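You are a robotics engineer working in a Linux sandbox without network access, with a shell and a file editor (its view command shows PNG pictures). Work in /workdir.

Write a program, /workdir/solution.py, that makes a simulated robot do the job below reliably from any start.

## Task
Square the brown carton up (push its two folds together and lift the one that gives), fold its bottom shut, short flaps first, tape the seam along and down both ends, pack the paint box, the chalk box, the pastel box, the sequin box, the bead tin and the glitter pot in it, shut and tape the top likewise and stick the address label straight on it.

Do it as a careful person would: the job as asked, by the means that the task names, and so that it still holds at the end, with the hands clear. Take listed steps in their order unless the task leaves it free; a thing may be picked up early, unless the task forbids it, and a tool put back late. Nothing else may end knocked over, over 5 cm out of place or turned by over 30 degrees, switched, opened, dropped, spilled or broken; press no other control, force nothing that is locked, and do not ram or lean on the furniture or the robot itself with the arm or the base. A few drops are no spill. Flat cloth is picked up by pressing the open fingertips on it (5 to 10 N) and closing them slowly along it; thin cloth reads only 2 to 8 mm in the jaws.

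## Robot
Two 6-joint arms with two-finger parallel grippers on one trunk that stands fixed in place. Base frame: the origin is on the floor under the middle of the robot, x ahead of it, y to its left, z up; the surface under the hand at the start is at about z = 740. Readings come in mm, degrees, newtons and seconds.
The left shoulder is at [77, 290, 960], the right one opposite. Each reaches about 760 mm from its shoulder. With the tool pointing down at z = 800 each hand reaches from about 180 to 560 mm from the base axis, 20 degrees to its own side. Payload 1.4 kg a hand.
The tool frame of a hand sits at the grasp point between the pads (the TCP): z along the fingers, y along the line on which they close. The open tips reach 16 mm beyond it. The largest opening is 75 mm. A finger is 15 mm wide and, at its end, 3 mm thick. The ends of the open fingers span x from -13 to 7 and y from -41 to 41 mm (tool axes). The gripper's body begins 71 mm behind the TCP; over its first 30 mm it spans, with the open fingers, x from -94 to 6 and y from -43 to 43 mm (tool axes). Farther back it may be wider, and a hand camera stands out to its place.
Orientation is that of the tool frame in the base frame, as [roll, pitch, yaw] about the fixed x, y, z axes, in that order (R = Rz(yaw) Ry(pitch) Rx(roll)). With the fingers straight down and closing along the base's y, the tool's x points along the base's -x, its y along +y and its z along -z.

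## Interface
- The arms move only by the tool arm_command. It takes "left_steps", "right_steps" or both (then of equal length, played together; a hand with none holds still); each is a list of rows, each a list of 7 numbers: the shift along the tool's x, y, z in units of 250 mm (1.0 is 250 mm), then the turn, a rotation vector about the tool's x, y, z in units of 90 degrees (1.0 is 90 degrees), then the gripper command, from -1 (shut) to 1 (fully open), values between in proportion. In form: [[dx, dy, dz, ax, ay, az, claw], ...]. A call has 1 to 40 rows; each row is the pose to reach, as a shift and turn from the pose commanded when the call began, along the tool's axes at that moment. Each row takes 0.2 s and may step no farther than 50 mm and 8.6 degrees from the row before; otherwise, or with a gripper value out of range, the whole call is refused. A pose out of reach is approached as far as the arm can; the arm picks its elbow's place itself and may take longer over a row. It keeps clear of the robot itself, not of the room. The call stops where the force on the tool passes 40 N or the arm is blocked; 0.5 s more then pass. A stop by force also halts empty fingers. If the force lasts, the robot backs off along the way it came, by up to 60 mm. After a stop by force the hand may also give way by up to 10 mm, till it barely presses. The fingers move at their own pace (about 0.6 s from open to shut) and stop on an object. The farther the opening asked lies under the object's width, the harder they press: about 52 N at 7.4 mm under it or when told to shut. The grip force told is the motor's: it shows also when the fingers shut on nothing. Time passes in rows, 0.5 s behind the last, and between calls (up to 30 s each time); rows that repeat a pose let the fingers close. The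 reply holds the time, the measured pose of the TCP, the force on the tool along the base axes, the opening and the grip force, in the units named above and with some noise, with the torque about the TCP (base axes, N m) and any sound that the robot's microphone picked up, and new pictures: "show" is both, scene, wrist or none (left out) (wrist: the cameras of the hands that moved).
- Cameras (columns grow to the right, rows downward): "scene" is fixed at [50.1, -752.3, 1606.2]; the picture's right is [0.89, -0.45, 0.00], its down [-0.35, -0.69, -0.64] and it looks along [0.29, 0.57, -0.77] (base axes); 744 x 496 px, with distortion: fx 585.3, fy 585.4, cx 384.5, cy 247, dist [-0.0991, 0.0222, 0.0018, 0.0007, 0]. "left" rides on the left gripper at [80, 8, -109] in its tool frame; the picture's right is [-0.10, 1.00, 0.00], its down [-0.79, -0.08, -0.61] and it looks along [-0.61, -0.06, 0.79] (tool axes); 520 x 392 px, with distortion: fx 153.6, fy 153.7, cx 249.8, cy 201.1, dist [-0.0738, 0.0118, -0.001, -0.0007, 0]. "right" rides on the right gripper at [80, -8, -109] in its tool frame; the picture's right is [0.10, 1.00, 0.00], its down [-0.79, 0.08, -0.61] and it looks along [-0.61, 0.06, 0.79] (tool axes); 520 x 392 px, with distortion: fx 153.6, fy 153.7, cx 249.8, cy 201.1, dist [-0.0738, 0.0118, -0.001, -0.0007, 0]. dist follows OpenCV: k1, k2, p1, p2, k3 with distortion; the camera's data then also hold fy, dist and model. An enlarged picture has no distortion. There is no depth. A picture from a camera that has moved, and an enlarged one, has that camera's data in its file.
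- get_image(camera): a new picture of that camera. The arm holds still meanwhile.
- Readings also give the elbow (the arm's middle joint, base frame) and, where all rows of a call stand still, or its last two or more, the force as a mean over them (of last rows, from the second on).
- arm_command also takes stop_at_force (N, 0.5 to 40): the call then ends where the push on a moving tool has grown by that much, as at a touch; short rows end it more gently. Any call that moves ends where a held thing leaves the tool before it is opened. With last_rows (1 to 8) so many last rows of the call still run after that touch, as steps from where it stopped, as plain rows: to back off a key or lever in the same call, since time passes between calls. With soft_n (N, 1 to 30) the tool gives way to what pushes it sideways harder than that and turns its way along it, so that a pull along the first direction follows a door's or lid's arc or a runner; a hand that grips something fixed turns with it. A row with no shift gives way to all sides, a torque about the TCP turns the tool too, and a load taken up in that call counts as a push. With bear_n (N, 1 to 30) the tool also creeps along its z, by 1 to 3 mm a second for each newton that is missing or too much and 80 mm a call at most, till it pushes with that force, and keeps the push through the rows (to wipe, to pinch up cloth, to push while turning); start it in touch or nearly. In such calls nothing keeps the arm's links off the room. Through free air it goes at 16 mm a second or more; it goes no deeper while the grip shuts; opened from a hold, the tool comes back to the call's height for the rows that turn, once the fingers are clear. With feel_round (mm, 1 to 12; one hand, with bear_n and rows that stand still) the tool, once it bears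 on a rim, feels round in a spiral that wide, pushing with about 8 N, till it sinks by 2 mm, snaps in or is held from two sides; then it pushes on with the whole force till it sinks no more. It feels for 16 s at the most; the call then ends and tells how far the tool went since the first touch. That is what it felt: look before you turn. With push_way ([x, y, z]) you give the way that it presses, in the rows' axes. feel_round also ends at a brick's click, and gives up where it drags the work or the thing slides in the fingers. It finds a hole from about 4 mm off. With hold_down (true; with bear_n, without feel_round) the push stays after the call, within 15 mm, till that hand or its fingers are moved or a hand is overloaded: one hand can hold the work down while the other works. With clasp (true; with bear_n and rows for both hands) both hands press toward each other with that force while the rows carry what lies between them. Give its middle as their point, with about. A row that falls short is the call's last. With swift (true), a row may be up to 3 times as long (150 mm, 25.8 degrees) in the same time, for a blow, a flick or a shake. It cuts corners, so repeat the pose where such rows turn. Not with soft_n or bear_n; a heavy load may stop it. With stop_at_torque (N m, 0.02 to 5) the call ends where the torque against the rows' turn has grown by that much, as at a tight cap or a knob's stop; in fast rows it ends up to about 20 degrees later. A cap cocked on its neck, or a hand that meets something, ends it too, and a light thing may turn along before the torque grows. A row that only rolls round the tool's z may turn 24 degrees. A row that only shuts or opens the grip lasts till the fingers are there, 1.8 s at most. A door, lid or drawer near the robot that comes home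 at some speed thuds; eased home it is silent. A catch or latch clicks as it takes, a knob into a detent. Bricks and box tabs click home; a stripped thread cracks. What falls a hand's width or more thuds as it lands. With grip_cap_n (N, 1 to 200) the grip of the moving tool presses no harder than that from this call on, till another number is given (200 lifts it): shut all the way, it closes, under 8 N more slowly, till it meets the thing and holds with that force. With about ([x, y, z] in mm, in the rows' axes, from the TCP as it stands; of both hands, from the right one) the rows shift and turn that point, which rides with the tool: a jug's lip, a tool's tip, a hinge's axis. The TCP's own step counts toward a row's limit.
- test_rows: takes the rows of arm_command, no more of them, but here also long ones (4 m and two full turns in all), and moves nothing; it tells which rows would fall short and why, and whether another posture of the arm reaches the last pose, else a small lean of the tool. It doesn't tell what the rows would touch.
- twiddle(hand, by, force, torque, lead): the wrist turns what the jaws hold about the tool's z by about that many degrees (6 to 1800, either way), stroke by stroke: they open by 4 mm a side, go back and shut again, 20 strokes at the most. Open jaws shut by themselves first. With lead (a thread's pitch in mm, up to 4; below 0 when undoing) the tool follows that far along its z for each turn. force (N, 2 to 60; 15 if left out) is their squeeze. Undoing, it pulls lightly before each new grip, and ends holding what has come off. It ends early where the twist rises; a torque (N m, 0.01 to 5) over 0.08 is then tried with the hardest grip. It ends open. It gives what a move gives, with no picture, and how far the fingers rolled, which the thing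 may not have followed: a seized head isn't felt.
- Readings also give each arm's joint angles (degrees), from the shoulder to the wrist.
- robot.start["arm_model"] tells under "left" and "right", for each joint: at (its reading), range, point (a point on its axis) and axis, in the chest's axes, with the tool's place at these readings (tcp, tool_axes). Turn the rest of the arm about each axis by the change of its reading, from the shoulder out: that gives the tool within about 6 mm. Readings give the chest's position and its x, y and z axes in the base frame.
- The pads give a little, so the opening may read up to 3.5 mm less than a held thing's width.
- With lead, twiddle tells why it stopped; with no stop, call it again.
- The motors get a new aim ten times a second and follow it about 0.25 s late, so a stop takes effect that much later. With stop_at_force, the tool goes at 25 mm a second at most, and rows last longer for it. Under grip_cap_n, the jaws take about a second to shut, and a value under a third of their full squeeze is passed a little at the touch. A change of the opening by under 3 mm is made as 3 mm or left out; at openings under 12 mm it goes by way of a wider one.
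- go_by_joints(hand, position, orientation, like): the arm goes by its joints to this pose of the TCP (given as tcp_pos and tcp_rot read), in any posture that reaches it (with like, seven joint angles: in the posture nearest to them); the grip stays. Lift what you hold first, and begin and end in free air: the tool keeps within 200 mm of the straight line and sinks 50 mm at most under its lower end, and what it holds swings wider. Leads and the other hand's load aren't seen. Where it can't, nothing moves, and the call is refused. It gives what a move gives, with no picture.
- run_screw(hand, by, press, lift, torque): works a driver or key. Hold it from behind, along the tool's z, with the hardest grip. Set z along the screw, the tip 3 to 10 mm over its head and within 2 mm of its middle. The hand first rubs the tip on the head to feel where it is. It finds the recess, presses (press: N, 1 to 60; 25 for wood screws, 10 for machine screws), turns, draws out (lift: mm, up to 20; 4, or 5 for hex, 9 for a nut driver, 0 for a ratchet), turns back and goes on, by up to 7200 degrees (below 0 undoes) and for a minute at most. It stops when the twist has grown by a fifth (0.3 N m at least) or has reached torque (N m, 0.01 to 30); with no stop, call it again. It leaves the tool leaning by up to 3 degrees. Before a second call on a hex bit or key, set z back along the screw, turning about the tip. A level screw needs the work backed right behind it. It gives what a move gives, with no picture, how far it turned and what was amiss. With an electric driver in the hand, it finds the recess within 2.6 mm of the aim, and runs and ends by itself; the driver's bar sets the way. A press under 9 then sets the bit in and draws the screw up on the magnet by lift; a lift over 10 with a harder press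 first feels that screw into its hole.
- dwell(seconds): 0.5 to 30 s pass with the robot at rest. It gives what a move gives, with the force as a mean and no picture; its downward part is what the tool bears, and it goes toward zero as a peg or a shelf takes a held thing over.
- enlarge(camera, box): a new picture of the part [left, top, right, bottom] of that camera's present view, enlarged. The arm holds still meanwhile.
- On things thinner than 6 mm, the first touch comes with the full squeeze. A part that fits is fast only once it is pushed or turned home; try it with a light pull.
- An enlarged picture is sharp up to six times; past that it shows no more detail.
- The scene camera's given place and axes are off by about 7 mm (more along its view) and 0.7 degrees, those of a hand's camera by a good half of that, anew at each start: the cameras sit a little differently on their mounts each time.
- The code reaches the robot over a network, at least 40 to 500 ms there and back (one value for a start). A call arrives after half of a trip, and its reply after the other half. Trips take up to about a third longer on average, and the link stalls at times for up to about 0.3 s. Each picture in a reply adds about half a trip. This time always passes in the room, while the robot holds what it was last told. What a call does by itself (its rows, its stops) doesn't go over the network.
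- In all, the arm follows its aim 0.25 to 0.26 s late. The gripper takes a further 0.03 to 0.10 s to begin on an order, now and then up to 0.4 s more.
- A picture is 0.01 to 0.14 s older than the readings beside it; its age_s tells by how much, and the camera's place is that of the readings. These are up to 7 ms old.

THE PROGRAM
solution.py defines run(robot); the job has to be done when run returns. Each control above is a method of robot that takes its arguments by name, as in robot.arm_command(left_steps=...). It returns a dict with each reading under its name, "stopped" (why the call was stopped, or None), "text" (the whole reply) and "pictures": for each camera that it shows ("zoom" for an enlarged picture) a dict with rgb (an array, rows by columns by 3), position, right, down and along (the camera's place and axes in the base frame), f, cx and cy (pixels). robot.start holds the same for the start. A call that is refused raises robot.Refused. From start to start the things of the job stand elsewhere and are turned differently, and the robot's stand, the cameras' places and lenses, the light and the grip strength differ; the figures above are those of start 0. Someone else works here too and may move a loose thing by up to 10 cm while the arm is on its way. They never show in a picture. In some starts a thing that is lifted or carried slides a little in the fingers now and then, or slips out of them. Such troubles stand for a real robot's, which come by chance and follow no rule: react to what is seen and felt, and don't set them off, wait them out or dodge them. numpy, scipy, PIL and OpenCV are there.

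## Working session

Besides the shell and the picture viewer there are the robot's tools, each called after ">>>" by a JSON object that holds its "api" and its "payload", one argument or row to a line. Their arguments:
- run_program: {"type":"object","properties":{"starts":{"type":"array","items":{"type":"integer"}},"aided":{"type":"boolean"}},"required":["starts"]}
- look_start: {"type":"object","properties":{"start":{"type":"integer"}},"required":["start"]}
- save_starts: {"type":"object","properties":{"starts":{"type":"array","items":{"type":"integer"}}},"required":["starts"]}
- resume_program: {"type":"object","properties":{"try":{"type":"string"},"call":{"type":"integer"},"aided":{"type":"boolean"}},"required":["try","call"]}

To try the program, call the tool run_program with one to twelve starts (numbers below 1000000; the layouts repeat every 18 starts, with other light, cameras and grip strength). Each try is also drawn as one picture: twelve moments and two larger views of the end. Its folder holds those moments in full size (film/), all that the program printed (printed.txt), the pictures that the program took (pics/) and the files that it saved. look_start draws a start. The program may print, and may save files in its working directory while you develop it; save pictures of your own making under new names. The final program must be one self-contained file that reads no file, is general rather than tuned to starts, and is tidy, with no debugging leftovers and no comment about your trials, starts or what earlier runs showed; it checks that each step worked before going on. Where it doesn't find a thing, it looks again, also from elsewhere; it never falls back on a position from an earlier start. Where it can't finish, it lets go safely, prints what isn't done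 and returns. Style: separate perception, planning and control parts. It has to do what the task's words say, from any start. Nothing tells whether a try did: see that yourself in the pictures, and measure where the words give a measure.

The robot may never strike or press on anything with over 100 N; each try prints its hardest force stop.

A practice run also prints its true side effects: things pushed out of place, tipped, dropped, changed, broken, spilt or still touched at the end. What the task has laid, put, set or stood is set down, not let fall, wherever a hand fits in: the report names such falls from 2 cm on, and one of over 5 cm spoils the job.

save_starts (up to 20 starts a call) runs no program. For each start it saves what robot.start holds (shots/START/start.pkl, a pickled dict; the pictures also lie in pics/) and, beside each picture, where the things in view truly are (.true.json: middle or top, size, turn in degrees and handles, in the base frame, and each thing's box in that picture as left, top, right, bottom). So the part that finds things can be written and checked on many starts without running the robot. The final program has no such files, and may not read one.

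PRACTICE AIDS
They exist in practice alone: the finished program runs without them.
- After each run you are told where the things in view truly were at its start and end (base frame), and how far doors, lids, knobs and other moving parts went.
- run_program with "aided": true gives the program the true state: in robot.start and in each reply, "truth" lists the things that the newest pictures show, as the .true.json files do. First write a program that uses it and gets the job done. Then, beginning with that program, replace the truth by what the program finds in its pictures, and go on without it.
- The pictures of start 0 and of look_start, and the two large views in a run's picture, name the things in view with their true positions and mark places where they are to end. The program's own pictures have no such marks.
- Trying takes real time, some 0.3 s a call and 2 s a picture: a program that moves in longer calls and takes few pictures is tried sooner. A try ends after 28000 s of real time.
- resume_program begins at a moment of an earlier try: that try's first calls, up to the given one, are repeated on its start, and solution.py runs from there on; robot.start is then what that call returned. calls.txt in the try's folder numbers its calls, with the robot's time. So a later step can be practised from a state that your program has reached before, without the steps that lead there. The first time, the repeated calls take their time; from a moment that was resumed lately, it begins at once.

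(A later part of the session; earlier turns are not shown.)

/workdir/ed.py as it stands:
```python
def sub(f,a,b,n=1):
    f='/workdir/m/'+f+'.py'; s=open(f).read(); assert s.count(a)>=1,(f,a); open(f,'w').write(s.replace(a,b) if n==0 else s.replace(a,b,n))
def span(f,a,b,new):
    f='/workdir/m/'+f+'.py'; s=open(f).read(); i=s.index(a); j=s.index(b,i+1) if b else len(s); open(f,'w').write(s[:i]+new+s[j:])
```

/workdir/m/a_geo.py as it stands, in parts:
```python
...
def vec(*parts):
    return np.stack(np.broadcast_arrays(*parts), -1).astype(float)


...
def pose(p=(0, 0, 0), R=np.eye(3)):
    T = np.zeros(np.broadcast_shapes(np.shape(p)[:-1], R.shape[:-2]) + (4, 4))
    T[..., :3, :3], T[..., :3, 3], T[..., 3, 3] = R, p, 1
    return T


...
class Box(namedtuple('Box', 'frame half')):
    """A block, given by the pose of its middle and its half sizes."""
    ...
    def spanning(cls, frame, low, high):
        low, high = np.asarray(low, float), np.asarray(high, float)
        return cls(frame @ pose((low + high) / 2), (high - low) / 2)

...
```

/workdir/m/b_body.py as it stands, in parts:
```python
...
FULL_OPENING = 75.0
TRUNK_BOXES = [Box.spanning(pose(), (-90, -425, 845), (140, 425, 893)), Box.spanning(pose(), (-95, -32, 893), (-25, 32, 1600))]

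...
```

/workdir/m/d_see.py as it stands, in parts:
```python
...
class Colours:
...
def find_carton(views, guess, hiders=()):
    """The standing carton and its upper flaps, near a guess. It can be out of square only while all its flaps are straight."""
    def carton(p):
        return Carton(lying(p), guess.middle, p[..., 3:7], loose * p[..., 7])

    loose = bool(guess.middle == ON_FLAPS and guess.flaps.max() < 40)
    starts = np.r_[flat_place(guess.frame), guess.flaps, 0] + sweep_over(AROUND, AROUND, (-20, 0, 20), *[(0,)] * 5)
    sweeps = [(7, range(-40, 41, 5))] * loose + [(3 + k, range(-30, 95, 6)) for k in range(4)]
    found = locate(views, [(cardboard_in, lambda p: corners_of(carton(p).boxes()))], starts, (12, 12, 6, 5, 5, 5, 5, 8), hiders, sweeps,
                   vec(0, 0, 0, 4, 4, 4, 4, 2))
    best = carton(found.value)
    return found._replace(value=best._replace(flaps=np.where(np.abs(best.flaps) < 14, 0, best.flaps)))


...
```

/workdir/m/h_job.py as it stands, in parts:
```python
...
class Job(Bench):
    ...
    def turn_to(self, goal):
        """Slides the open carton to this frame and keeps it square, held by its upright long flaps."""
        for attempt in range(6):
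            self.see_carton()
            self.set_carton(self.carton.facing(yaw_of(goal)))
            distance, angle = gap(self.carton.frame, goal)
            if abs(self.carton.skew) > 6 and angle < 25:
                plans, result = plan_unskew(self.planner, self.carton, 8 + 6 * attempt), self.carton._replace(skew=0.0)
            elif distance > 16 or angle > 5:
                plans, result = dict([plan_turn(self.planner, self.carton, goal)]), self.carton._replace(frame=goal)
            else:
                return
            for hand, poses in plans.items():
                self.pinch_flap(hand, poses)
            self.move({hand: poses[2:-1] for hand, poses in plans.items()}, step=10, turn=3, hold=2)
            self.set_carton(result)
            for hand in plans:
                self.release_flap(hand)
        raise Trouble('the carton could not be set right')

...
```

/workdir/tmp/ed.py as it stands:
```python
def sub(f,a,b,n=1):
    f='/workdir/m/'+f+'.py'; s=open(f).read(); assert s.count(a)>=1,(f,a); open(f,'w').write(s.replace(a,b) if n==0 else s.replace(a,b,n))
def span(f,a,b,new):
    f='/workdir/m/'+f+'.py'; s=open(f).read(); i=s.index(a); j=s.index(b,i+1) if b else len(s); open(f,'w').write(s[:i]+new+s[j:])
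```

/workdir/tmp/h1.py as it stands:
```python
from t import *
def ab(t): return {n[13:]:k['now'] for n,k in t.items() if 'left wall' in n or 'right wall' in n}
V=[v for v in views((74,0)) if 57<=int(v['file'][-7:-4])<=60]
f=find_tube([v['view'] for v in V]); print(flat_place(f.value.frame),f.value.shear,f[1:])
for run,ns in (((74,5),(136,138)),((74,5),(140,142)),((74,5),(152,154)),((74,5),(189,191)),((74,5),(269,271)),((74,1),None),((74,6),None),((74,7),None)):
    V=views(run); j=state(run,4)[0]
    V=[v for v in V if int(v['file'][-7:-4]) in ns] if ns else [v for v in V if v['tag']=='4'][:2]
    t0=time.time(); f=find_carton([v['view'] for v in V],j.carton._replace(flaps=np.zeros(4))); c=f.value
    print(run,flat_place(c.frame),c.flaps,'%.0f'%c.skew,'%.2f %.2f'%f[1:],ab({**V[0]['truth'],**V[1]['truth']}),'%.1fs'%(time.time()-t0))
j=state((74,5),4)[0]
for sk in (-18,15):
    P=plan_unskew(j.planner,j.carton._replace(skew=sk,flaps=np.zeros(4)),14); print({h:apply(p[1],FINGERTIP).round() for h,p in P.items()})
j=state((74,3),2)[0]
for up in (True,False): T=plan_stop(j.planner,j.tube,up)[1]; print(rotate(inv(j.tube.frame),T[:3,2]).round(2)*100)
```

```bash
cd /workdir && ./py - <<'E'
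from ed import *
sub('b_body',"TRUNK_BOXES = [Box.spanning(pose(), (-90, -425, 845), (140, 425, 893)), Box.spanning(pose(), (-95, -32, 893), (-25, 32, 1600))]",
"TRUNK_BOXES = [Box.spanning(pose(), *span) for span in (((-90, -425, 815), (164, 425, 855)), ((-90, -425, 855), (130, 425, 893)),\n                                                        ((-95, -32, 893), (-25, 32, 1600)))]")
sub('d_see',"vec(0, 0, 0, 4, 4, 4, 4, 2))","vec(0, 0, 0, 10, 10, 10, 10, 4))")
sub('h_job',"abs(self.carton.skew) > 6 and","abs(self.carton.skew) > 8.5 and")
E
./py tmp/h1.py | head -6; cat id; sed -n 1,200p ideal.py | head -90
```

```text
[ 254.1 -105.1    0.9] 1.9931319119525968 (0.9400619864463806, 0.523539656833701)
(74, 5) [411.1 -37.5  -3. ] [0. 0. 0. 0.] -18 0.94 0.97 {'right wall': 72.4, 'left wall': 72.4} 1.5s
(74, 5) [410.8 -38.1  -2.9] [ 0.  35.7  0.   0. ] -17 0.94 0.97 {'right wall': 72.4, 'left wall': 72.4} 1.5s
(74, 5) [418.6 -46.2  -5.1] [0. 0. 0. 0.] -9 0.91 0.95 {'left wall': 79.5, 'right wall': 79.5} 1.5s
(74, 5) [ 406.8 -102.3    4.6] [ 0.   0.   0.  16.2] -25 0.91 0.98 {'left wall': 63.7, 'right wall': 63.7} 1.5s
(74, 5) [398.7 -27.9  38.6] [ 20.4   0.   21.7 -15.2] -42 0.76 0.92 {'left wall': 40.9, 'right wall': 40.9} 1.2s
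#!/bin/bash
# ./id layoutsA layoutsB [until]
cd /workdir; timeout 560 ./py ideal.py $1 $3 > tmp/i1.txt 2>&1 & timeout 560 ./py ideal.py $2 $3 > tmp/i2.txt 2>&1; wait; cut -c1-220 tmp/i1.txt tmp/i2.txt
# offline: the whole job in an ideal world, to see whether everything can be planned
exec(open("/workdir/t.py").read())
import traceback
src=open('/workdir/dry2.py').read()
L=pickle.load(open('/workdir/tmp/layouts.pkl','rb'))
_d=lambda *a:None
def say(*a):
    if a[0] in ("   stage",) or a[0]=="   pick" and a[1]<0: print(STEP,*a)
class Fake:
    n=0; fresh={}
    class Refused(Exception): pass
    def __init__(s,n):
        s.start=pickle.load(open(f'/workdir/shots/{n}/start.pkl','rb')); s.T={}; s.o={'left':75,'right':75}; s.m={}; s.calls=s.pics=s.rows=0; s.width=None
        for h in s.o: s.T[h]=pose(s.start[h+'_tcp_pos'],Rotation.from_euler('xyz',s.start[h+'_tcp_rot'],degrees=True).as_matrix()); s.m[h]=inv(s.T[h])@camera_pose(s.start['pictures'][h])
    def r(s):
        d=dict(stopped=None,text='t: 0',t=0); s.calls+=1
        for h,T in s.T.items():
            a=s.job.arms[h]; T=s.real.get(h,T) if hasattr(s,'real') else T
            d.update({h+'_tcp_pos':T[:3,3],h+'_tcp_rot':Rotation.from_matrix(T[:3,:3]).as_euler('xyz',degrees=True),h+'_wrist_force':[0,0,0],h+'_opening':s.o[h]})
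        return d
    def arm_command(s,**k):
        for h in s.T:
            if h+'_steps' in k:
                w=np.array(k[h+'_steps']); P=pose(w[:,:3]*250,from_rotvec(w[:,3:6]*90)); d,a=gap(np.concatenate([pose()[None],P[:-1]]),P); s.rows+=len(w)
                if d.max()>50 or a.max()>8.6 or len(w)>40: print('ROW TOO LONG',d.max(),a.max(),len(w),STEP)
                s.T[h]=s.T[h]@P[-1]; s.o[h]=max(37.5*(w[-1,6]+1),s.width(h))
        return s.r()
    def go_by_joints(s,hand,position,orientation,**k): return s.r()
    def __getattr__(s,n):
        if n=='real': raise AttributeError
        return lambda **k:s.r()
def world(n):
    global find_label_over_carton,find_tube,find_carton,find_gun,find_label,find_good,find_grip,STEP
    t=L[n]; R=Fake(n); job=R.job=Job(R); F=lambda v:Found(v,1,1); P=lambda k,z,d=0:level_pose(*t[k]['centre'][:2],z,t[k]['yaw']+d)
    tube=Tube(P('brown carton',TABLE,90),2); gun=P('red tape gun',TABLE+GUN_LYING)@pose((141.5,-50.5,0))
    find_tube=lambda v,g=None,h=():F(g or tube); find_carton=lambda v,g,h=():F(g); find_gun=lambda v,g=None,h=():F(gun if g is None else g)
    find_label=lambda v,g=None,h=():F(P('address label',815,90)); find_good=lambda v,good,guess=None,reach=0,hiders=():F(P(good.name,TABLE) if guess is None else guess)
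    find_label_over_carton=lambda v,g,d:F(g)
    find_grip=lambda v,tool,g:g
    def look(hand,points): R.pics+=1
    job.rig.look=look
    def width(h):
        a=job.arms[h]; p=place_of(a.goal); c=[0]
        if a.load.weight and R.o[h]>0: return R.o[h] if a.asked_opening==0 else 0
        if h=='right' and job.gun is not None and norm(apply(inv(job.gun),p)-(-192,32.5,0))<15: c.append(21)
        c+=[g.size[1 if g.round or abs(f[:3,1]@a.goal[:3,1])>0.7 else 0]-1 for g,f in job.goods.items() if h=='left' and job.obstacles[g.name] and norm(p-place_of(f))<45]
        if job.carton is not None and any(job.carton.flap_box(k).distance(p[None])[0]<2 for k in(1,3)): c.append(3)
        if job.label is not None and hasattr(job,'pinch'): c.append(0.3)
        return max(c)
    R.width=width
    mv=job.rig.move
    def ideal_move(paths,**o):
        s=mv(paths,**o)
        for h in paths: a=job.arms[h]; a.read=a.sent
        for h,a in job.arms.items(): a.tool=a.goal
        return s
    job.rig.move=ideal_move
    edge=SHEETS[n]; job.sheet=sheet_plane(*edge); job.obstacles['sheet']=sheet_boxes(job.sheet); job.obstacles['unknown']=[block((140,-900,TABLE),(1200,900,850))]
    for a in job.arms.values(): a.adrift=False
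    return job,R
SHEETS=pickle.load(open('/workdir/tmp/sheets.pkl','rb'))
_solve=Planner.solve; MARG={}
def solve(self,gauge,build,centre,spread,what,cost=None,least=-3.0):
    b,P=_solve(self,gauge,build,centre,spread,what,cost,-99); q,room=inverse(gauge.hand,P); m=(room.min()-4,gauge(q).min())
    if min(m)<least:
        try: b,P=_solve(self,gauge,build,centre,spread,what,cost,least); q,room=inverse(gauge.hand,P); m=(room.min()-4,gauge(q).min())
        except Trouble: pass
    if min(m)<LIM: print('   ',STEP,gauge.hand[0],what,'room %.0f@%d free %.0f@%d'%(m[0],room.argmin(),m[1],gauge(q).argmin()),b.round(),q[room.argmin()].round() if m[0]<0 else '')
    return b,P
Planner.solve=solve; LIM=float(os.environ.get('LIM',-1))
if __name__=='__main__':
    for n in map(int,sys.argv[1].split(',')):
        job,R=world(n); t0=time.time(); print('layout',n)
        for STEP,(name,f) in list(enumerate(job.steps()))[1:int(sys.argv[2]) if len(sys.argv)>2 else None]:
            try: f()
            except Exception as e: print('  FAIL',STEP,name,repr(e),[ (x.name,x.lineno) for x in traceback.extract_tb(e.__traceback__)][1:]); break
        print('  station',job.station,'calls',R.calls,'rows',R.rows,'pics',R.pics,'%.0fs'%(time.time()-t0))
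```

```bash
cd /workdir && wc -l m/*.py && cat mk L id show && ls
```

```text
   166 m/a_geo.py
   157 m/b_body.py
   143 m/c_things.py
   521 m/d_see.py
   189 m/e_plan.py
   382 m/e_plan2.py
   167 m/f_control.py
   233 m/g_job.py
   531 m/h_job.py
  2489 total
#!/bin/bash
# ./mk [extra.py ...]   env: R=run:state  U=until  VB=1
cd /workdir; cat m/*.py dev.py "$@" > solution.py
[ -n "$U" ] && echo "UNTIL = $U" >> solution.py
echo "VERBOSE = True" >> solution.py; [ -n "$W" ] && echo "WATCH = ($W); SNAP = ${SN:-0}" >> solution.py
[ -n "$R" ] && python3 - "$R" <<'P'
import sys,pickle,zlib,base64,glob
t,k=sys.argv[1].split(':'); t,s=(t+'.*').split('.')[:2]; d=glob.glob(f'/workdir/runs/{int(t):03d}_start{s}')[0]
n,b=pickle.load(open(d+'/states.pkl','rb'))[k]
open('/workdir/solution.py','a').write('\nRESUME=(%d,%r)\n'%(n,base64.b64encode(zlib.compress(b)).decode()))
print('resume',d.split('/')[-1],n)
P
python3 -m py_compile solution.py; [ -n "$D" ] && { python3 dry2.py $D 2>&1 | cut -c1-200 | tail -${N:-12}; }; date +%T
#!/bin/bash
# ./L [pattern-to-start] : dev.txt of the last run(s)
cd /workdir; d=$(ls -d runs/* | tail -1); [ -n "$RUN" ] && d=$(ls -d runs/$RUN*|head -1); echo $d
if [ -n "$1" ]; then sed -n "/$1/,\$p" $d/dev.txt; else cat $d/dev.txt; fi | sed 's/\. / /g; s/\.\]/]/g; s/  */ /g; s/\[ /[/g' | cut -c1-${W:-170} | head -${N:-70}
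#!/bin/bash
# ./id layoutsA layoutsB [until]
cd /workdir; timeout 560 ./py ideal.py $1 $3 > tmp/i1.txt 2>&1 & timeout 560 ./py ideal.py $2 $3 > tmp/i2.txt 2>&1; wait; cut -c1-220 tmp/i1.txt tmp/i2.txt
#!/bin/bash
# montage of the last run's snaps
cd /workdir; ./py - "$@" <<'P'
from t import *
import sys
d=rundir() if not os.environ.get('RUN') else glob.glob('/workdir/runs/'+os.environ['RUN']+'*')[0]
fs=sorted(glob.glob(d+'/snap*.png')); a=sys.argv[1:]
fs=fs[int(a[2]):int(a[3])] if len(a)>2 else fs
sheet_([text(cv2.imread(f)[:,:,::-1],f[-8:-4]) for f in fs],int(a[0]) if a else 3,float(a[1]) if len(a)>1 else 0.5); print(len(fs))
P
L
T
__pycache__
b
build.sh
dev.py
dry.py
dry2.py
ed.py
embed.py
exp
id
ideal.py
m
mk
mont.py
opt.py
pics
py
runs
shots
show
solution.py
src
start0
t.py
tmp
tools.py
```

```bash
cd /workdir && cat m/h_job.py
```

```text
SHORT_YAW, PACKING_YAW = -5.0, -27.0  # how the carton stands for its short bottom flaps, and for packing and its short top flaps
CREASE_SETS = 20.0  # seconds for which a fold is held
FLIP_OFFSET = 38.0  # how far from the middle of its walls the carton is held to be turned over


class Job(Bench):
    def __init__(self, robot):
        super().__init__(robot)
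        self.station = self.gun_home = self.grip = None
        self.packed, self.label_laid = [], False

    def steps(self):
        def closing(end):
            return [(f'fold the short {end} flaps', self.fold_short_flaps), (f'fold the long {end} flaps', self.fold_long_flaps),
                    (f'tape the {end}', self.tape)]

        return ([('calibrate', self.calibrate), ('find the things', self.survey), ('square the carton up', self.square_up),
                 ('stand it bottom up', self.stand_up)] + closing('bottom') + [('turn the carton over', self.turn_over)]
                + [(f'pack the {good.name}', lambda good=good: self.pack(good)) for good in GOODS]
                + closing('top') + [('put the tape gun back', self.return_gun), ('stick the label on', self.stick_label)])

    def attempt(self, name, step):
        """Does a step; after a trouble it lets go and begins the step anew, with fresh looks. Tells whether it got done."""
        for _ in range(4):
            try:
                step()
                return True
            except (Trouble, self.rig.robot.Refused) as trouble:
                print(f'Trying to {name}: {trouble}')
                say('  TROUBLE', self.rig.robot.n, trouble, traceback.format_exc().count('File'), [f.name + ':%d' % f.lineno for f in traceback.extract_tb(trouble.__traceback__)])
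                self.let_go()
        return False

    # ------------------------------------------------------------------------------------------------ squaring up
    def square_up(self):
        for attempt in range(7):
            self.see_tube()
            if 84 <= self.tube.shear <= 104:
                return
            if self.tube.shear >= AJAR:
                self.push_over(136, 3 + 2 * attempt)
            elif self.make_room():
                self.break_open((0, -3, 1.5)[attempt % 3], min(26 + attempt, 30))
        raise Trouble('the carton does not stay square')

    def make_room(self):
        """Moves the tape gun from where the right hand has to go, or the flat tube away from the robot; tells if neither was needed."""
        short = max(NEAREST_TUBE - self.tube.frame[0, 3], 0)
        goal = self.tube.frame @ pose(short * EX)
        room = [Box.spanning(goal, (-70, -LENGTH / 2 - WIDTH - 35, 0), (70, 0, 100))] + Tube(goal, 2).boxes() * (short > 30)
        if any((box.distance(apply_each(self.gun, GUN_BALLS[:, :3])) < GUN_BALLS[:, 3]).any() for box in room):
            self.see_gun()
            self.move_gun(room + self.tube.boxes())
        elif short > 30 and self.tube.shear < FLAT:
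            self.drag(self.tube.frame, goal, vec(70, (30, -170), (9, 11)))
            self.set_tube(self.tube._replace(frame=goal))
        else:
            return True
        return False

    def break_open(self, offset, force):
        """Pushes the two folds together and lifts the right one as it gives. `offset` is added to the right tips' height."""
        left, right, across = self.arms['left'], self.arms['right'], self.tube.frame[:3, 1]
        stop, low_stop = plan_stop(self.planner, self.tube, self.tube.shear < FLAT), plan_stop(self.planner, self.tube, False)
        lift, forces = plan_lift(self.planner, self.tube, force)

        def squeeze(tool, push):
            holding = low_stop[1] if tool[2, 3] > TABLE + 150 else stop[1]
            self.move({'left': Path.through(holding, -min(8 + push @ across, 20) * EZ - max(push @ across - 7, 0) * across),
                       'right': Path.through(tool, push)}, step=6, turn=3, hold=2)
            return apply(tool, FINGERTIP) - right.tip

        self.go('left', stop[0], 0)
        self.go('right', lift[0], 0)
        self.move({'left': raised(stop[1], 12), 'right': raised(lift[1], 12)}, step=12)
        self.move({'left': Path.through(stop[1], -5 * EZ), 'right': Path.through(lift[1], -4 * EZ)}, step=5, hold=2)
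        arc, trim = raised(lift[2:], right.tip[2] - TABLE + offset), 0
        for _ in range(3):
            trim += 0.7 * (squeeze(shifted(arc[0], trim * EZ - 10 * across), 0 * across)[2] - trim)
        arc = shifted(arc, -across * (across @ squeeze(raised(arc[0], trim), 4 * across)))
        reached = next((k for k in range(len(arc)) if norm(squeeze(raised(arc[k], trim / (1 + k)), forces[k])) > 25), len(arc) - 1)
        say('   spans', reached, norm(left.tip - right.tip))
        if reached > 7 and norm(left.tip - right.tip) < LENGTH + WIDTH - 38:
            self.rig.wait(3)
            self.move({'right': shifted(arc[reached:7:-1], 8 * (EZ - across))}, step=8)
            self.set_tube(self.tube._replace(shear=45))
        else:
            for tool in arc[reached::-2]:
                squeeze(tool, 5 * across)
        self.move({'left': raised(left.goal, 4), 'right': shifted(right.goal, -20 * across)}, step=6)
        self.move({'left': low_stop[2], 'right': raised(right.goal, 50)}, step=12)

    def push_over(self, shear, seconds):
        """Leans the tube well past square and holds it there, since it springs back."""
        shears = np.r_[np.linspace(min(self.tube.shear, 90) - 6, 96, 5), STOP_UNTIL, 114, 124, shear]
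        stop, (push, forces) = plan_stop(self.planner, self.tube, False), plan_shear(self.planner, self.tube, shears, FULL_OPENING)
        self.go('left', stop[0], 0)
        self.go('right', push[0], FULL_OPENING)
        self.move({'left': Path.through(stop[1], -4 * EZ), 'right': push[1]}, step=10, hold=1)
        self.move({'right': Path.through(push[2:8], forces[2:8])}, step=10, hold=2)
        self.move({'left': stop[2]}, step=15)
        self.set_tube(self.tube._replace(shear=STOP_UNTIL))
        self.park('left')
        self.move({'right': Path.through(push[8:], forces[8:])}, step=6, hold=2)
        self.rig.wait(seconds)
        self.move({'right': Path.through(push[:5:-1], forces[:5:-1] / 2)}, step=8)
        self.move({'right': shifted(push[6], rotate(self.tube.frame, ((0, -35, 20), (0, -80, 50))))}, step=12)
        self.set_tube(self.tube._replace(shear=90))

    # ------------------------------------------------------------------------------------------------ carrying the carton
    def carry(self, frames, rolls, half, body, spin, weight=0.7):
        """Takes the carton between the fingertips of both hands through these frames and rolls, and lets go of it."""
        def carton_at(frames, rolls):
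            return [Box.spanning(turned(frames, EY, rolls), *body)]

        plans = {hand: plan_clasp(self.planner, hand, frames, rolls, half, spin, carton_at) for hand in HANDS}
        for hand in HANDS:
            self.go(hand, plans[hand][0], 0)
        self.move({hand: plans[hand][1] for hand in HANDS}, step=15)
        squeeze = {hand: -SIDE[hand] * (6 + weight / 2) * frames[:, :3, 1] for hand in HANDS}
        self.move({hand: Path.through(plans[hand][2], squeeze[hand][0]) for hand in HANDS}, step=5, hold=2)
        across = apply(inv(frames[0]), self.arms['left'].tip) - apply(inv(frames[0]), self.arms['right'].tip)
        gripped = np.all(np.abs(across - 2 * half * EY) < (25, 12, 25))
        if gripped:
            self.move({hand: Path.through(plans[hand][3:-3], squeeze[hand][1:-1] + EZ * weight / 2) for hand in HANDS}, step=10, turn=4)
            self.move({hand: Path.through(plans[hand][-3], squeeze[hand][-1]) for hand in HANDS}, step=5, hold=2)
        out = [-2, -1] if gripped else [1, 0]
        self.move({hand: plans[hand][out] for hand in HANDS}, step=8)
        return gripped

    def stand_up(self):
        for _ in range(3):
            if self.carton is None:
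                self.square_up()
                self.station = plan_station(self.planner, self.sheet)
                grasp = self.tube.frame @ pose(vec(0, -cos(self.tube.shear), sin(self.tube.shear)) * WIDTH / 2 + EZ * CARD / 2)
                goal = level_pose(*self.station, TABLE, SHORT_YAW)
                frames = np.concatenate([raised(grasp, vec(0, 25)), raised(goal, vec(*[175] * 7, ON_FLAPS + 8, ON_FLAPS - 3))])
                size = vec(ON_FLAPS, (LENGTH + CARD) / 2, (WIDTH + CARD) / 2)
                if not self.carry(frames, np.r_[0, 0, np.linspace(0, 92, 7), 92, 92], size[1], (-size, size), -35):
                    continue
                self.set_carton(Carton(goal, ON_FLAPS, np.zeros(4)))
            self.see_carton()
            if self.carton.flaps.max() < 35:
                return
            self.set_tube(Tube(self.carton.frame, 90))
            self.carton = None
        raise Trouble('the carton could not be stood up')

    def turn_over(self):
        """Rolls the carton end over end, held by its long walls near the open end; its weight takes it the last of the way."""
        height = ON_FLAPS - FLIP_OFFSET
        size = vec((LENGTH + CARD) / 2, (WIDTH + CARD) / 2)
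        for _ in range(3):
            self.see_carton()
            grasp = turned(self.carton.facing(45).frame, EZ, -90)
            goal = level_pose(*self.station, TABLE, -18)
            down = ON_BOTTOM + FLIP_OFFSET
            frames = np.concatenate([raised(grasp, height + vec(0, 25)), raised(goal, vec(*[185] * 11, down + 25, down - 3))])
            rolls = -np.r_[0, 0, np.linspace(0, 150, 11), 150, 150]
            if self.carry(frames, rolls, size[1], ((*-size, -height), (*size, ON_BOTTOM + FLIP_OFFSET)), 15):
                self.set_carton(Carton(turned(goal, EZ, 90), ON_BOTTOM, np.zeros(4)))
                return self.turn_to(self.open_place())
        raise Trouble('the carton could not be taken by its sides')

    def open_place(self):
        """Where the carton belongs until its short flaps are folded."""
        if self.carton.middle == ON_FLAPS:
            return level_pose(*self.station, TABLE, SHORT_YAW)
        return level_pose(*packing_place(self.station, self.sheet), TABLE, PACKING_YAW)

    def turn_to(self, goal):
        """Slides the open carton to this frame and keeps it square, held by its upright long flaps."""
        for attempt in range(6):
            self.see_carton()
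            self.set_carton(self.carton.facing(yaw_of(goal)))
            distance, angle = gap(self.carton.frame, goal)
            if abs(self.carton.skew) > 8.5 and angle < 25:
                plans, result = plan_unskew(self.planner, self.carton, 8 + 6 * attempt), self.carton._replace(skew=0.0)
            elif distance > 16 or angle > 5:
                plans, result = dict([plan_turn(self.planner, self.carton, goal)]), self.carton._replace(frame=goal)
            else:
                return
            for hand, poses in plans.items():
                self.pinch_flap(hand, poses)
            self.move({hand: poses[2:-1] for hand, poses in plans.items()}, step=10, turn=3, hold=2)
            self.set_carton(result)
            for hand in plans:
                self.release_flap(hand)
        raise Trouble('the carton could not be set right')

    def pinch_flap(self, hand, poses):
        self.go(hand, poses, 44)
        self.move({hand: poses[1]}, step=12, hold=1)
        if self.rig.grip(hand, 0) < 1:
            self.rig.grip(hand, 44)
            raise Trouble('the fingers missed the flap')

    def release_flap(self, hand):
        self.move({hand: self.arms[hand].goal}, hold=1)
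        self.rig.grip(hand, 44)
        self.move({hand: raised(self.arms[hand].goal, 60)}, step=15)
        self.rig.grip(hand, 0)

    def drag(self, frame, goal, points):
        """Slides a thing from one frame to the other, under the fingertips of both hands."""
        plans = plan_drag(self.planner, frame, goal, points)
        for hand in HANDS:
            self.press(hand, plans[hand][0], 8)
        self.move({hand: Path.through(plans[hand][1:], -8 * EZ + 2 * unit(place_of(goal - frame))) for hand in HANDS}, step=8, hold=2)
        self.move({hand: raised(plans[hand][-1], vec(3, 40)) for hand in HANDS}, step=8)

    def drag_to(self, goal):
        """Slides the closed carton to this frame."""
        for _ in range(4):
            self.see_carton()
            self.set_carton(self.carton.facing(yaw_of(goal)))
            distance, angle = gap(self.carton.frame, goal)
            if distance < 20 and angle < 6:
                return
            self.drag(self.carton.frame, goal, vec(0, (90, -90), self.carton.top))
            self.set_carton(self.carton._replace(frame=goal))
        raise Trouble('the carton could not be slid into place')

    # ------------------------------------------------------------------------------------------------ folding
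    def fold(self, sides, last, holder=None):
        """Each hand folds the flap of its side to this angle and stays there; gives the hands' ways back.

        Two hands push against each other. A single one may push against a `holder`, the hand that pinches the opposite flap.
        """
        angles = np.linspace(np.clip(self.carton.flaps[list(sides.values())].min() - 10, 0, 60), last, int(last / 11))
        plans = {hand: plan_fold(self.planner, hand, self.carton, k, angles) for hand, k in sides.items()}
        for hand, (poses, _) in plans.items():
            self.go(hand, poses[0], 0)
        self.move({hand: poses[1] for hand, (poses, _) in plans.items()}, step=12)
        targets = {hand: [*zip(poses[2:], forces[2:]), (poses[-1], forces[-1])] for hand, (poses, forces) in plans.items()}
        if holder:
            targets[holder] = [(self.arms[holder].goal, force * (-1, -1, 0) - 6 * EZ) for _, force in targets[OTHER[holder]]]
        reached = self.follow(targets, 24, step=8)
        back = {hand: poses[:reached + 2][::-1] for hand, (poses, _) in plans.items()}
        if reached <= len(angles):
            self.move(back, step=14)
            raise Trouble('a flap does not give way')
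        flaps = self.carton.flaps.copy()
        flaps[list(sides.values())] = last
        self.set_carton(self.carton._replace(flaps=flaps))
        return back

    def let_creases_set(self, back, sides):
        self.rig.wait(CREASE_SETS)
        self.move(back, step=14)
        self.set_carton(self.carton._replace(flaps=self.carton.flaps * [0.6 if k in sides else 1 for k in range(4)]))

    def fold_short_flaps(self):
        for _ in range(3):
            self.turn_to(self.open_place())
            self.let_creases_set(self.fold({'left': 0, 'right': 2}, 149), (0, 2))
            self.see_carton()
            if self.carton.flaps[[0, 2]].min() > 70:
                return
        raise Trouble('the short flaps do not stay down')

    def fold_long_flaps(self):
        self.obstacles['packed'] = []
        for _ in range(4):
            self.see_carton(low='left')
            if self.carton.flaps[[1, 3]].min() > 43:
                return
            if self.carton.flaps[[1, 3]].max() < 25:
                self.turn_to(level_pose(*self.station, TABLE, taping_yaw(self.carton, self.station)))
            if abs(self.carton.flaps[1]) < 25:
                self.pinch_flap(*plan_turn(self.planner, self.carton, self.carton.frame, ['right'], [1]))
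                back = self.fold({'left': 3}, 90, holder='right')
                self.move({'left': Path.through(back['left'][0], -20 * EZ)}, step=6, hold=1)
                self.release_flap('right')
                back.update(self.fold({'right': 1}, 90))
            else:
                back = self.fold({'left': 3, 'right': 1}, 90)
            self.let_creases_set(back, (1, 3))
        raise Trouble('the long flaps do not stay bent')

    # ------------------------------------------------------------------------------------------------ the tape gun
    def take_gun(self, nominal):
        """Grips the lying gun by its handle and lifts it."""
        for _ in range(3):
            self.grip = plan_gun_grasp(self.planner, self.gun, nominal)[0]
            grasp = self.gun @ gun_grip(self.grip)
            self.go('right', raised(grasp, vec(70, 0)), 52)
            found = find_gun([self.rig.look('right', outline(gun_boxes(self.gun)))], self.gun)
            distance, angle = gap(found.value @ gun_grip(self.grip), grasp)
            if found.agreement > 0.4 and distance < 20 and angle < 8:
                self.set_gun(found.value)
                grasp = self.gun @ gun_grip(self.grip)
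                self.move({'right': raised(grasp, vec(45, 0))}, step=10, hold=2)
                if abs(self.rig.grip('right', 0) - 21) < 4:
                    self.gun_home = self.gun if self.gun_home is None else self.gun_home
                    self.lift('right', gun_load(self.grip), 90)
                    self.obstacles['gun'] = []
                    return self.measure_grip()
                self.rig.grip('right', 52)
                self.move({'right': raised(grasp, 70)}, step=12)
            self.see_gun()
        raise Trouble('the tape gun could not be gripped')

    def measure_grip(self):
        """The handle may slide in the fingers: sees how it lies in them now, if the camera is on the roll's side."""
        arm = self.arms['right']
        if arm.opening < 15:
            raise Trouble('the tape gun has slipped out')
        if self.grip[3] == TAPING_GRIP[3]:
            view = self.rig.look('right', drum(arm.tool @ inv(gun_grip(self.grip)) @ HUB, 65, 0, 1))
            found = find_grip(view, arm.tool, self.grip)
            say('   grip', self.grip, found)
            if found is not None:
                self.grip, arm.load = found, gun_load(found)

    def lay_gun(self, place):
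        self.go('right', raised(place @ gun_grip(self.grip), vec(70, 0)))
        self.measure_grip()
        grasp = place @ gun_grip(self.grip)
        self.set_down('right', grasp, 52)
        self.move({'right': raised(grasp, 70)}, step=12)
        self.set_gun(place)
        self.rig.grip('right', 0)

    def move_gun(self, keep_clear):
        """Lays the gun clear of these boxes, and turned so that it can be taken for taping."""
        place = plan_gun_place(self.planner, self.gun, keep_clear)
        self.take_gun(TURNING_GRIP)
        self.lay_gun(place)

    def fetch_gun(self):
        """Takes the gun with the camera on the roller's side, after turning it on the table if the wrist needs that."""
        for _ in range(3):
            self.see_gun()
            if plan_gun_grasp(self.planner, self.gun, TAPING_GRIP)[1] >= -2:
                return self.take_gun(TAPING_GRIP)
            self.move_gun([block((*self.station - 165, TABLE), (*self.station + 165, 900))])
        raise Trouble('the tape gun lies out of reach')

    def return_gun(self):
        for _ in range(3):
            self.see_gun()
            distance, angle = gap(self.gun @ pose(GUN_CENTRE), self.gun_home @ pose(GUN_CENTRE))
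            if distance < 20 and angle < 10:
                return
            self.take_gun(TURNING_GRIP)
            self.lay_gun(self.gun_home)
        raise Trouble('the tape gun is not back in its place')

    # ------------------------------------------------------------------------------------------------ taping
    def hold_seam(self):
        """The left fingers press both long flaps flat."""
        self.fold_long_flaps()
        poses, openings, forces = plan_seam_hold(self.planner, self.carton, min(self.carton.flaps[[1, 3]].min() - 3, 75))
        self.go('left', poses, FULL_OPENING)
        self.move({'left': poses[1]}, step=10, hold=1)
        for tool, opening, force in zip(poses[2:], openings[2:], forces[2:]):
            self.move({'left': Path.through(tool, -force * EZ)}, step=6, hold=1, opening=opening)
        self.move({'left': Path.through(poses[-1], -22 * EZ)}, step=6, hold=2)
        self.set_carton(self.carton._replace(flaps=np.full(4, 90.0)))
        self.see_carton(['right'], low='right')
        if self.carton.flaps[[1, 3]].min() < 76:
            raise Trouble('the long flaps do not go down')
        self.set_carton(self.carton._replace(flaps=np.full(4, 90.0)))

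    def press(self, hand, tool, force):
        self.go(hand, raised(tool, 35), 0)
        self.move({hand: raised(tool, 6)}, step=10)
        self.move({hand: Path.through(tool, -force * EZ)}, step=5, hold=2)

    def lift_off(self, hand, height=35):
        self.move({hand: raised(self.arms[hand].goal, vec(3, height))}, step=8)

    def roll(self, tracker, stations, steady=True):
        """Takes the roller through stations: y, z, the handle's slope, and the push along y and z.

        Tape that is laid is heard to come off the roll; where it is not, the roller presses harder.
        """
        tracker.point, silent = place_of(inv(gun_grip(self.grip))), 0
        for y, z, slope, *push in stations:
            tool, self.rig.heard = taping_pose(self.carton, y, z, slope) @ gun_grip(self.grip), ''
            force = rotate(self.carton.frame, (0, *push)) * (1 + 0.15 * min(silent, 3))
            for _ in range(3):
                self.move({'right': tracker.path(tool, force, steady and any(push))}, step=8, turn=3, hold=1)
                e = rotate(inv(self.carton.frame), apply(self.arms['right'].tool, tracker.point) - apply(self.arms['right'].goal, tracker.point))
                say('   roll', self.rig.robot.n, vec(y, z, slope).round(), 'off', e.round(), 'shift', rotate(inv(self.carton.frame), tracker.shift).round(), 'trim', rotate(inv(self.carton.frame), tracker.trim), self.rig.heard)
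                if not steady or tracker.learn() < 5:
                    break
            if 'snap' in self.rig.heard and any(push):
                raise Trouble('the tape broke off too soon')
            silent = 0 if 'rip' in self.rig.heard else silent + 1

    def tape(self):
        self.hold_seam()
        self.fetch_gun()
        gun_place, wall = self.gun, (LENGTH + CARD) / 2 + ROLLER
        ys = vec(-55, 0, 40, 80, 120, wall, wall)
        gun_way = taping_pose(self.carton, ys, vec(*[ROLLER] * 5, -10, -DOWN_THE_ENDS), slope_at(ys)) @ gun_grip(self.grip)
        side = plan_press(self.planner, 'left', raised(self.carton.frame, self.carton.top), [(59, 87, 0)], (-140, 38, -20), gun_way)[0]
        self.go('right', taping_pose(self.carton, -wall - 22, 25, UPRIGHT) @ gun_grip(self.grip))
        self.measure_grip()
        tracker = Tracker(self.arms['right'], gain=0.6)
        self.roll(tracker, [(-wall - 14, -DOWN_THE_ENDS - 5, UPRIGHT, 0, 0)])
        self.roll(tracker, [(-wall, z, UPRIGHT, 4.5, 0) for z in np.linspace(-DOWN_THE_ENDS - 5, -12, 4)])
        self.roll(tracker, [(-wall, -4, UPRIGHT, 3.8, 0), (-wall + 4, 7, UPRIGHT, 2, -3.5)], False)
        self.roll(tracker, [(y, ROLLER, UPRIGHT, 0, -5.5) for y in (-114, -95, -76)])
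        self.lift_off('left')
        self.press('left', side, 22)
        for ys in (np.linspace(-55, 30, 5), np.linspace(50, 112, 4)):
            self.measure_grip()
            self.roll(tracker, [(y, ROLLER, slope_at(y), 0, -5.5) for y in ys])
        self.roll(tracker, [(wall - 12, ROLLER, LEANING, 0, -5), (wall - 4, 9, LEANING, -3.5, -3.5), (wall, -1, LEANING, -4.5, 0)], False)
        self.roll(tracker, [(wall, z, LEANING, -5, 0) for z in np.linspace(-10, -DOWN_THE_ENDS, 4)])
        self.roll(tracker, [(wall + 14, -DOWN_THE_ENDS, LEANING, 0, 0), (wall + 30, -20, 50, 0, 0), (wall + 40, 60, 70, 0, 0)], False)
        self.lift_off('left', 60)
        self.lay_gun(gun_place)
        self.see_carton(low='left')
        if self.carton.flaps[[1, 3]].min() < 76:
            raise Trouble('the tape does not hold the flaps')

    # ------------------------------------------------------------------------------------------------ packing
    def pack(self, good):
        for _ in range(4):
            self.turn_to(self.open_place())
            self.obstacles['packed'] = [other.box(packed_pose(self.carton, other)) for other in self.packed]
            self.see_good(good)
            pick = plan_pick(self.planner, good, self.goods[good], packed_pose(self.carton, good, 9))
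            say('   pick', pick.margin, pick.width, pick.here[:3, 2] * 57)
            if pick.margin < -7:
                self.bring_nearer(good)
            elif self.take(good, pick):
                self.put(pick, plan_way_in(self.planner, pick, self.carton))
                return self.packed.append(good)
        raise Trouble(f'the {good.name} could not be packed')

    def bring_nearer(self, good):
        pick = plan_pick(self.planner, good, self.goods[good], plan_staging(self.planner, good), True)
        say('   stage', pick.margin, pick.width, pick.here[:3, 2] * 57)
        if pick.margin < -6:
            raise Trouble(f'the {good.name} lies out of reach')
        if self.take(good, pick):
            self.put(pick, raised(pick.there, vec(60, 30)))
            self.set_good(good, pick.there @ inv(pick.grip))

    def take(self, good, pick):
        """Grips and lifts the good, if a last look shows it in its place; tells whether it did."""
        frame = self.goods[good]
        self.go('left', raised(pick.here, vec(70, 0)), min(pick.width + 20, FULL_OPENING))
        found = find_good([self.rig.look('left', drum(frame, 70, 0, 30))], good, frame, 12)
        shift = place_of(found.value - frame)
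        say('   last look', shift, '%.2f %.2f' % found[1:], _d(found.value, self.rig.robot.fresh.get(good.name)))
        if found.agreement < 0.25 or norm(shift) > 14:
            return False
        self.move({'left': raised(shifted(pick.here, shift), vec(35, 0))}, step=10, hold=2)
        self.rig.grip('left', 0)
        self.check_grip('left', pick.width)
        self.lift('left', good_load(good, pick), 70)
        self.obstacles[good.name] = []
        return True

    def put(self, pick, way):
        """Takes the good down this way, sets it down and comes back up."""
        self.go('left', np.concatenate([way, [pick.there]]))
        self.check_grip('left', pick.width)
        self.move({'left': way[1:]}, step=12, turn=3, hold=1)
        self.set_down('left', pick.there, pick.width + 7)
        self.move({'left': way[::-1]}, step=12, turn=4)
        self.rig.grip('left', 0)

    # ------------------------------------------------------------------------------------------------ the label
    def stick_label(self):
        if not self.label_laid:
            self.see_label()
            self.drag_to(labelling_place(self.station, self.label))
            self.lay_label(self.take_label())
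        self.see_carton()
        place = label_place(self.carton)
        found = find_label_over_carton([self.view_from_above('left', spread_out(label_corners(place), 1.6), 260)], place, 0)
        say('   label', flat_place(inv(place) @ found.value), found[1:], self.rig.robot.fresh.get('address label'))
        if found.agreement < 0.4:
            raise Trouble('the label is not on the carton')
        for tool in plan_press(self.planner, 'left', found.value, vec((38, 0, -38), 0, 0), (-120, 50, 0)):
            self.press('left', tool, 8)
            self.lift_off('left')

    def take_label(self):
        """Pinches the label's free end and peels it off the feeder; tells the hand's roll."""
        self.see_label()
        roll, poses = plan_label_pinch(self.planner, self.label, label_place(self.carton))
        self.go('right', poses, 30)
        self.move({'right': poses[1]}, step=8, hold=2)
        self.rig.grip('right', 0)
        self.lift('right', label_load(roll), 70)
        return roll

    def lay_label(self, roll):
        """Lays the label down far end first. The left hand holds that end while the right one lets go."""
        right, place = self.arms['right'], label_place(self.carton)
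        held = inv(label_tool(pose(), LABEL_PINCH, 0, 0, roll))
        self.go('right', label_tool(place, *LAYING.T, roll))
        view = self.view_from_above('left', spread_out(label_corners(right.tool @ held), 1.6), 280)
        found = find_label_over_carton([view], right.tool @ held, 15)
        say('   held', flat_place(inv(right.tool @ held) @ found.value), found[1:], self.rig.robot.fresh.get('address label'))
        if found.agreement < 0.4:
            raise Trouble('the label is not in the fingers')
        aimed = place @ inv(found.value) @ right.tool @ held
        way = label_tool(aimed, *LAYING.T, roll)
        press = plan_press(self.planner, 'left', place, [(35, 0, 0)], (-120, 45, 0), way[-1:])[0]
        self.go('left', raised(press, 90), 0)
        self.move({'right': way[:2]}, step=8, hold=3)
        self.move({'right': way[2:]}, step=4, turn=3, hold=2)
        self.press('left', press, 8)
        self.label_laid, right.load = True, NO_LOAD
        self.rig.grip('right', 12)
        self.move({'right': label_tool(aimed, vec(-95, -110), vec(22, 70), 24, roll)}, step=6)
        self.lift_off('left')
        self.rig.grip('right', 0)


def run(robot):
    job = Job(robot)
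    steps = job.steps()
    for index, (name, step) in enumerate(steps):
        if not job.attempt(name, step):
            print('Not done: ' + '; '.join(name for name, _ in steps[index:]))
            break
    else:
        print('The carton is packed, taped and labelled.')
    for hand in HANDS:
        job.attempt('take the hands clear', lambda: job.park(hand))
```

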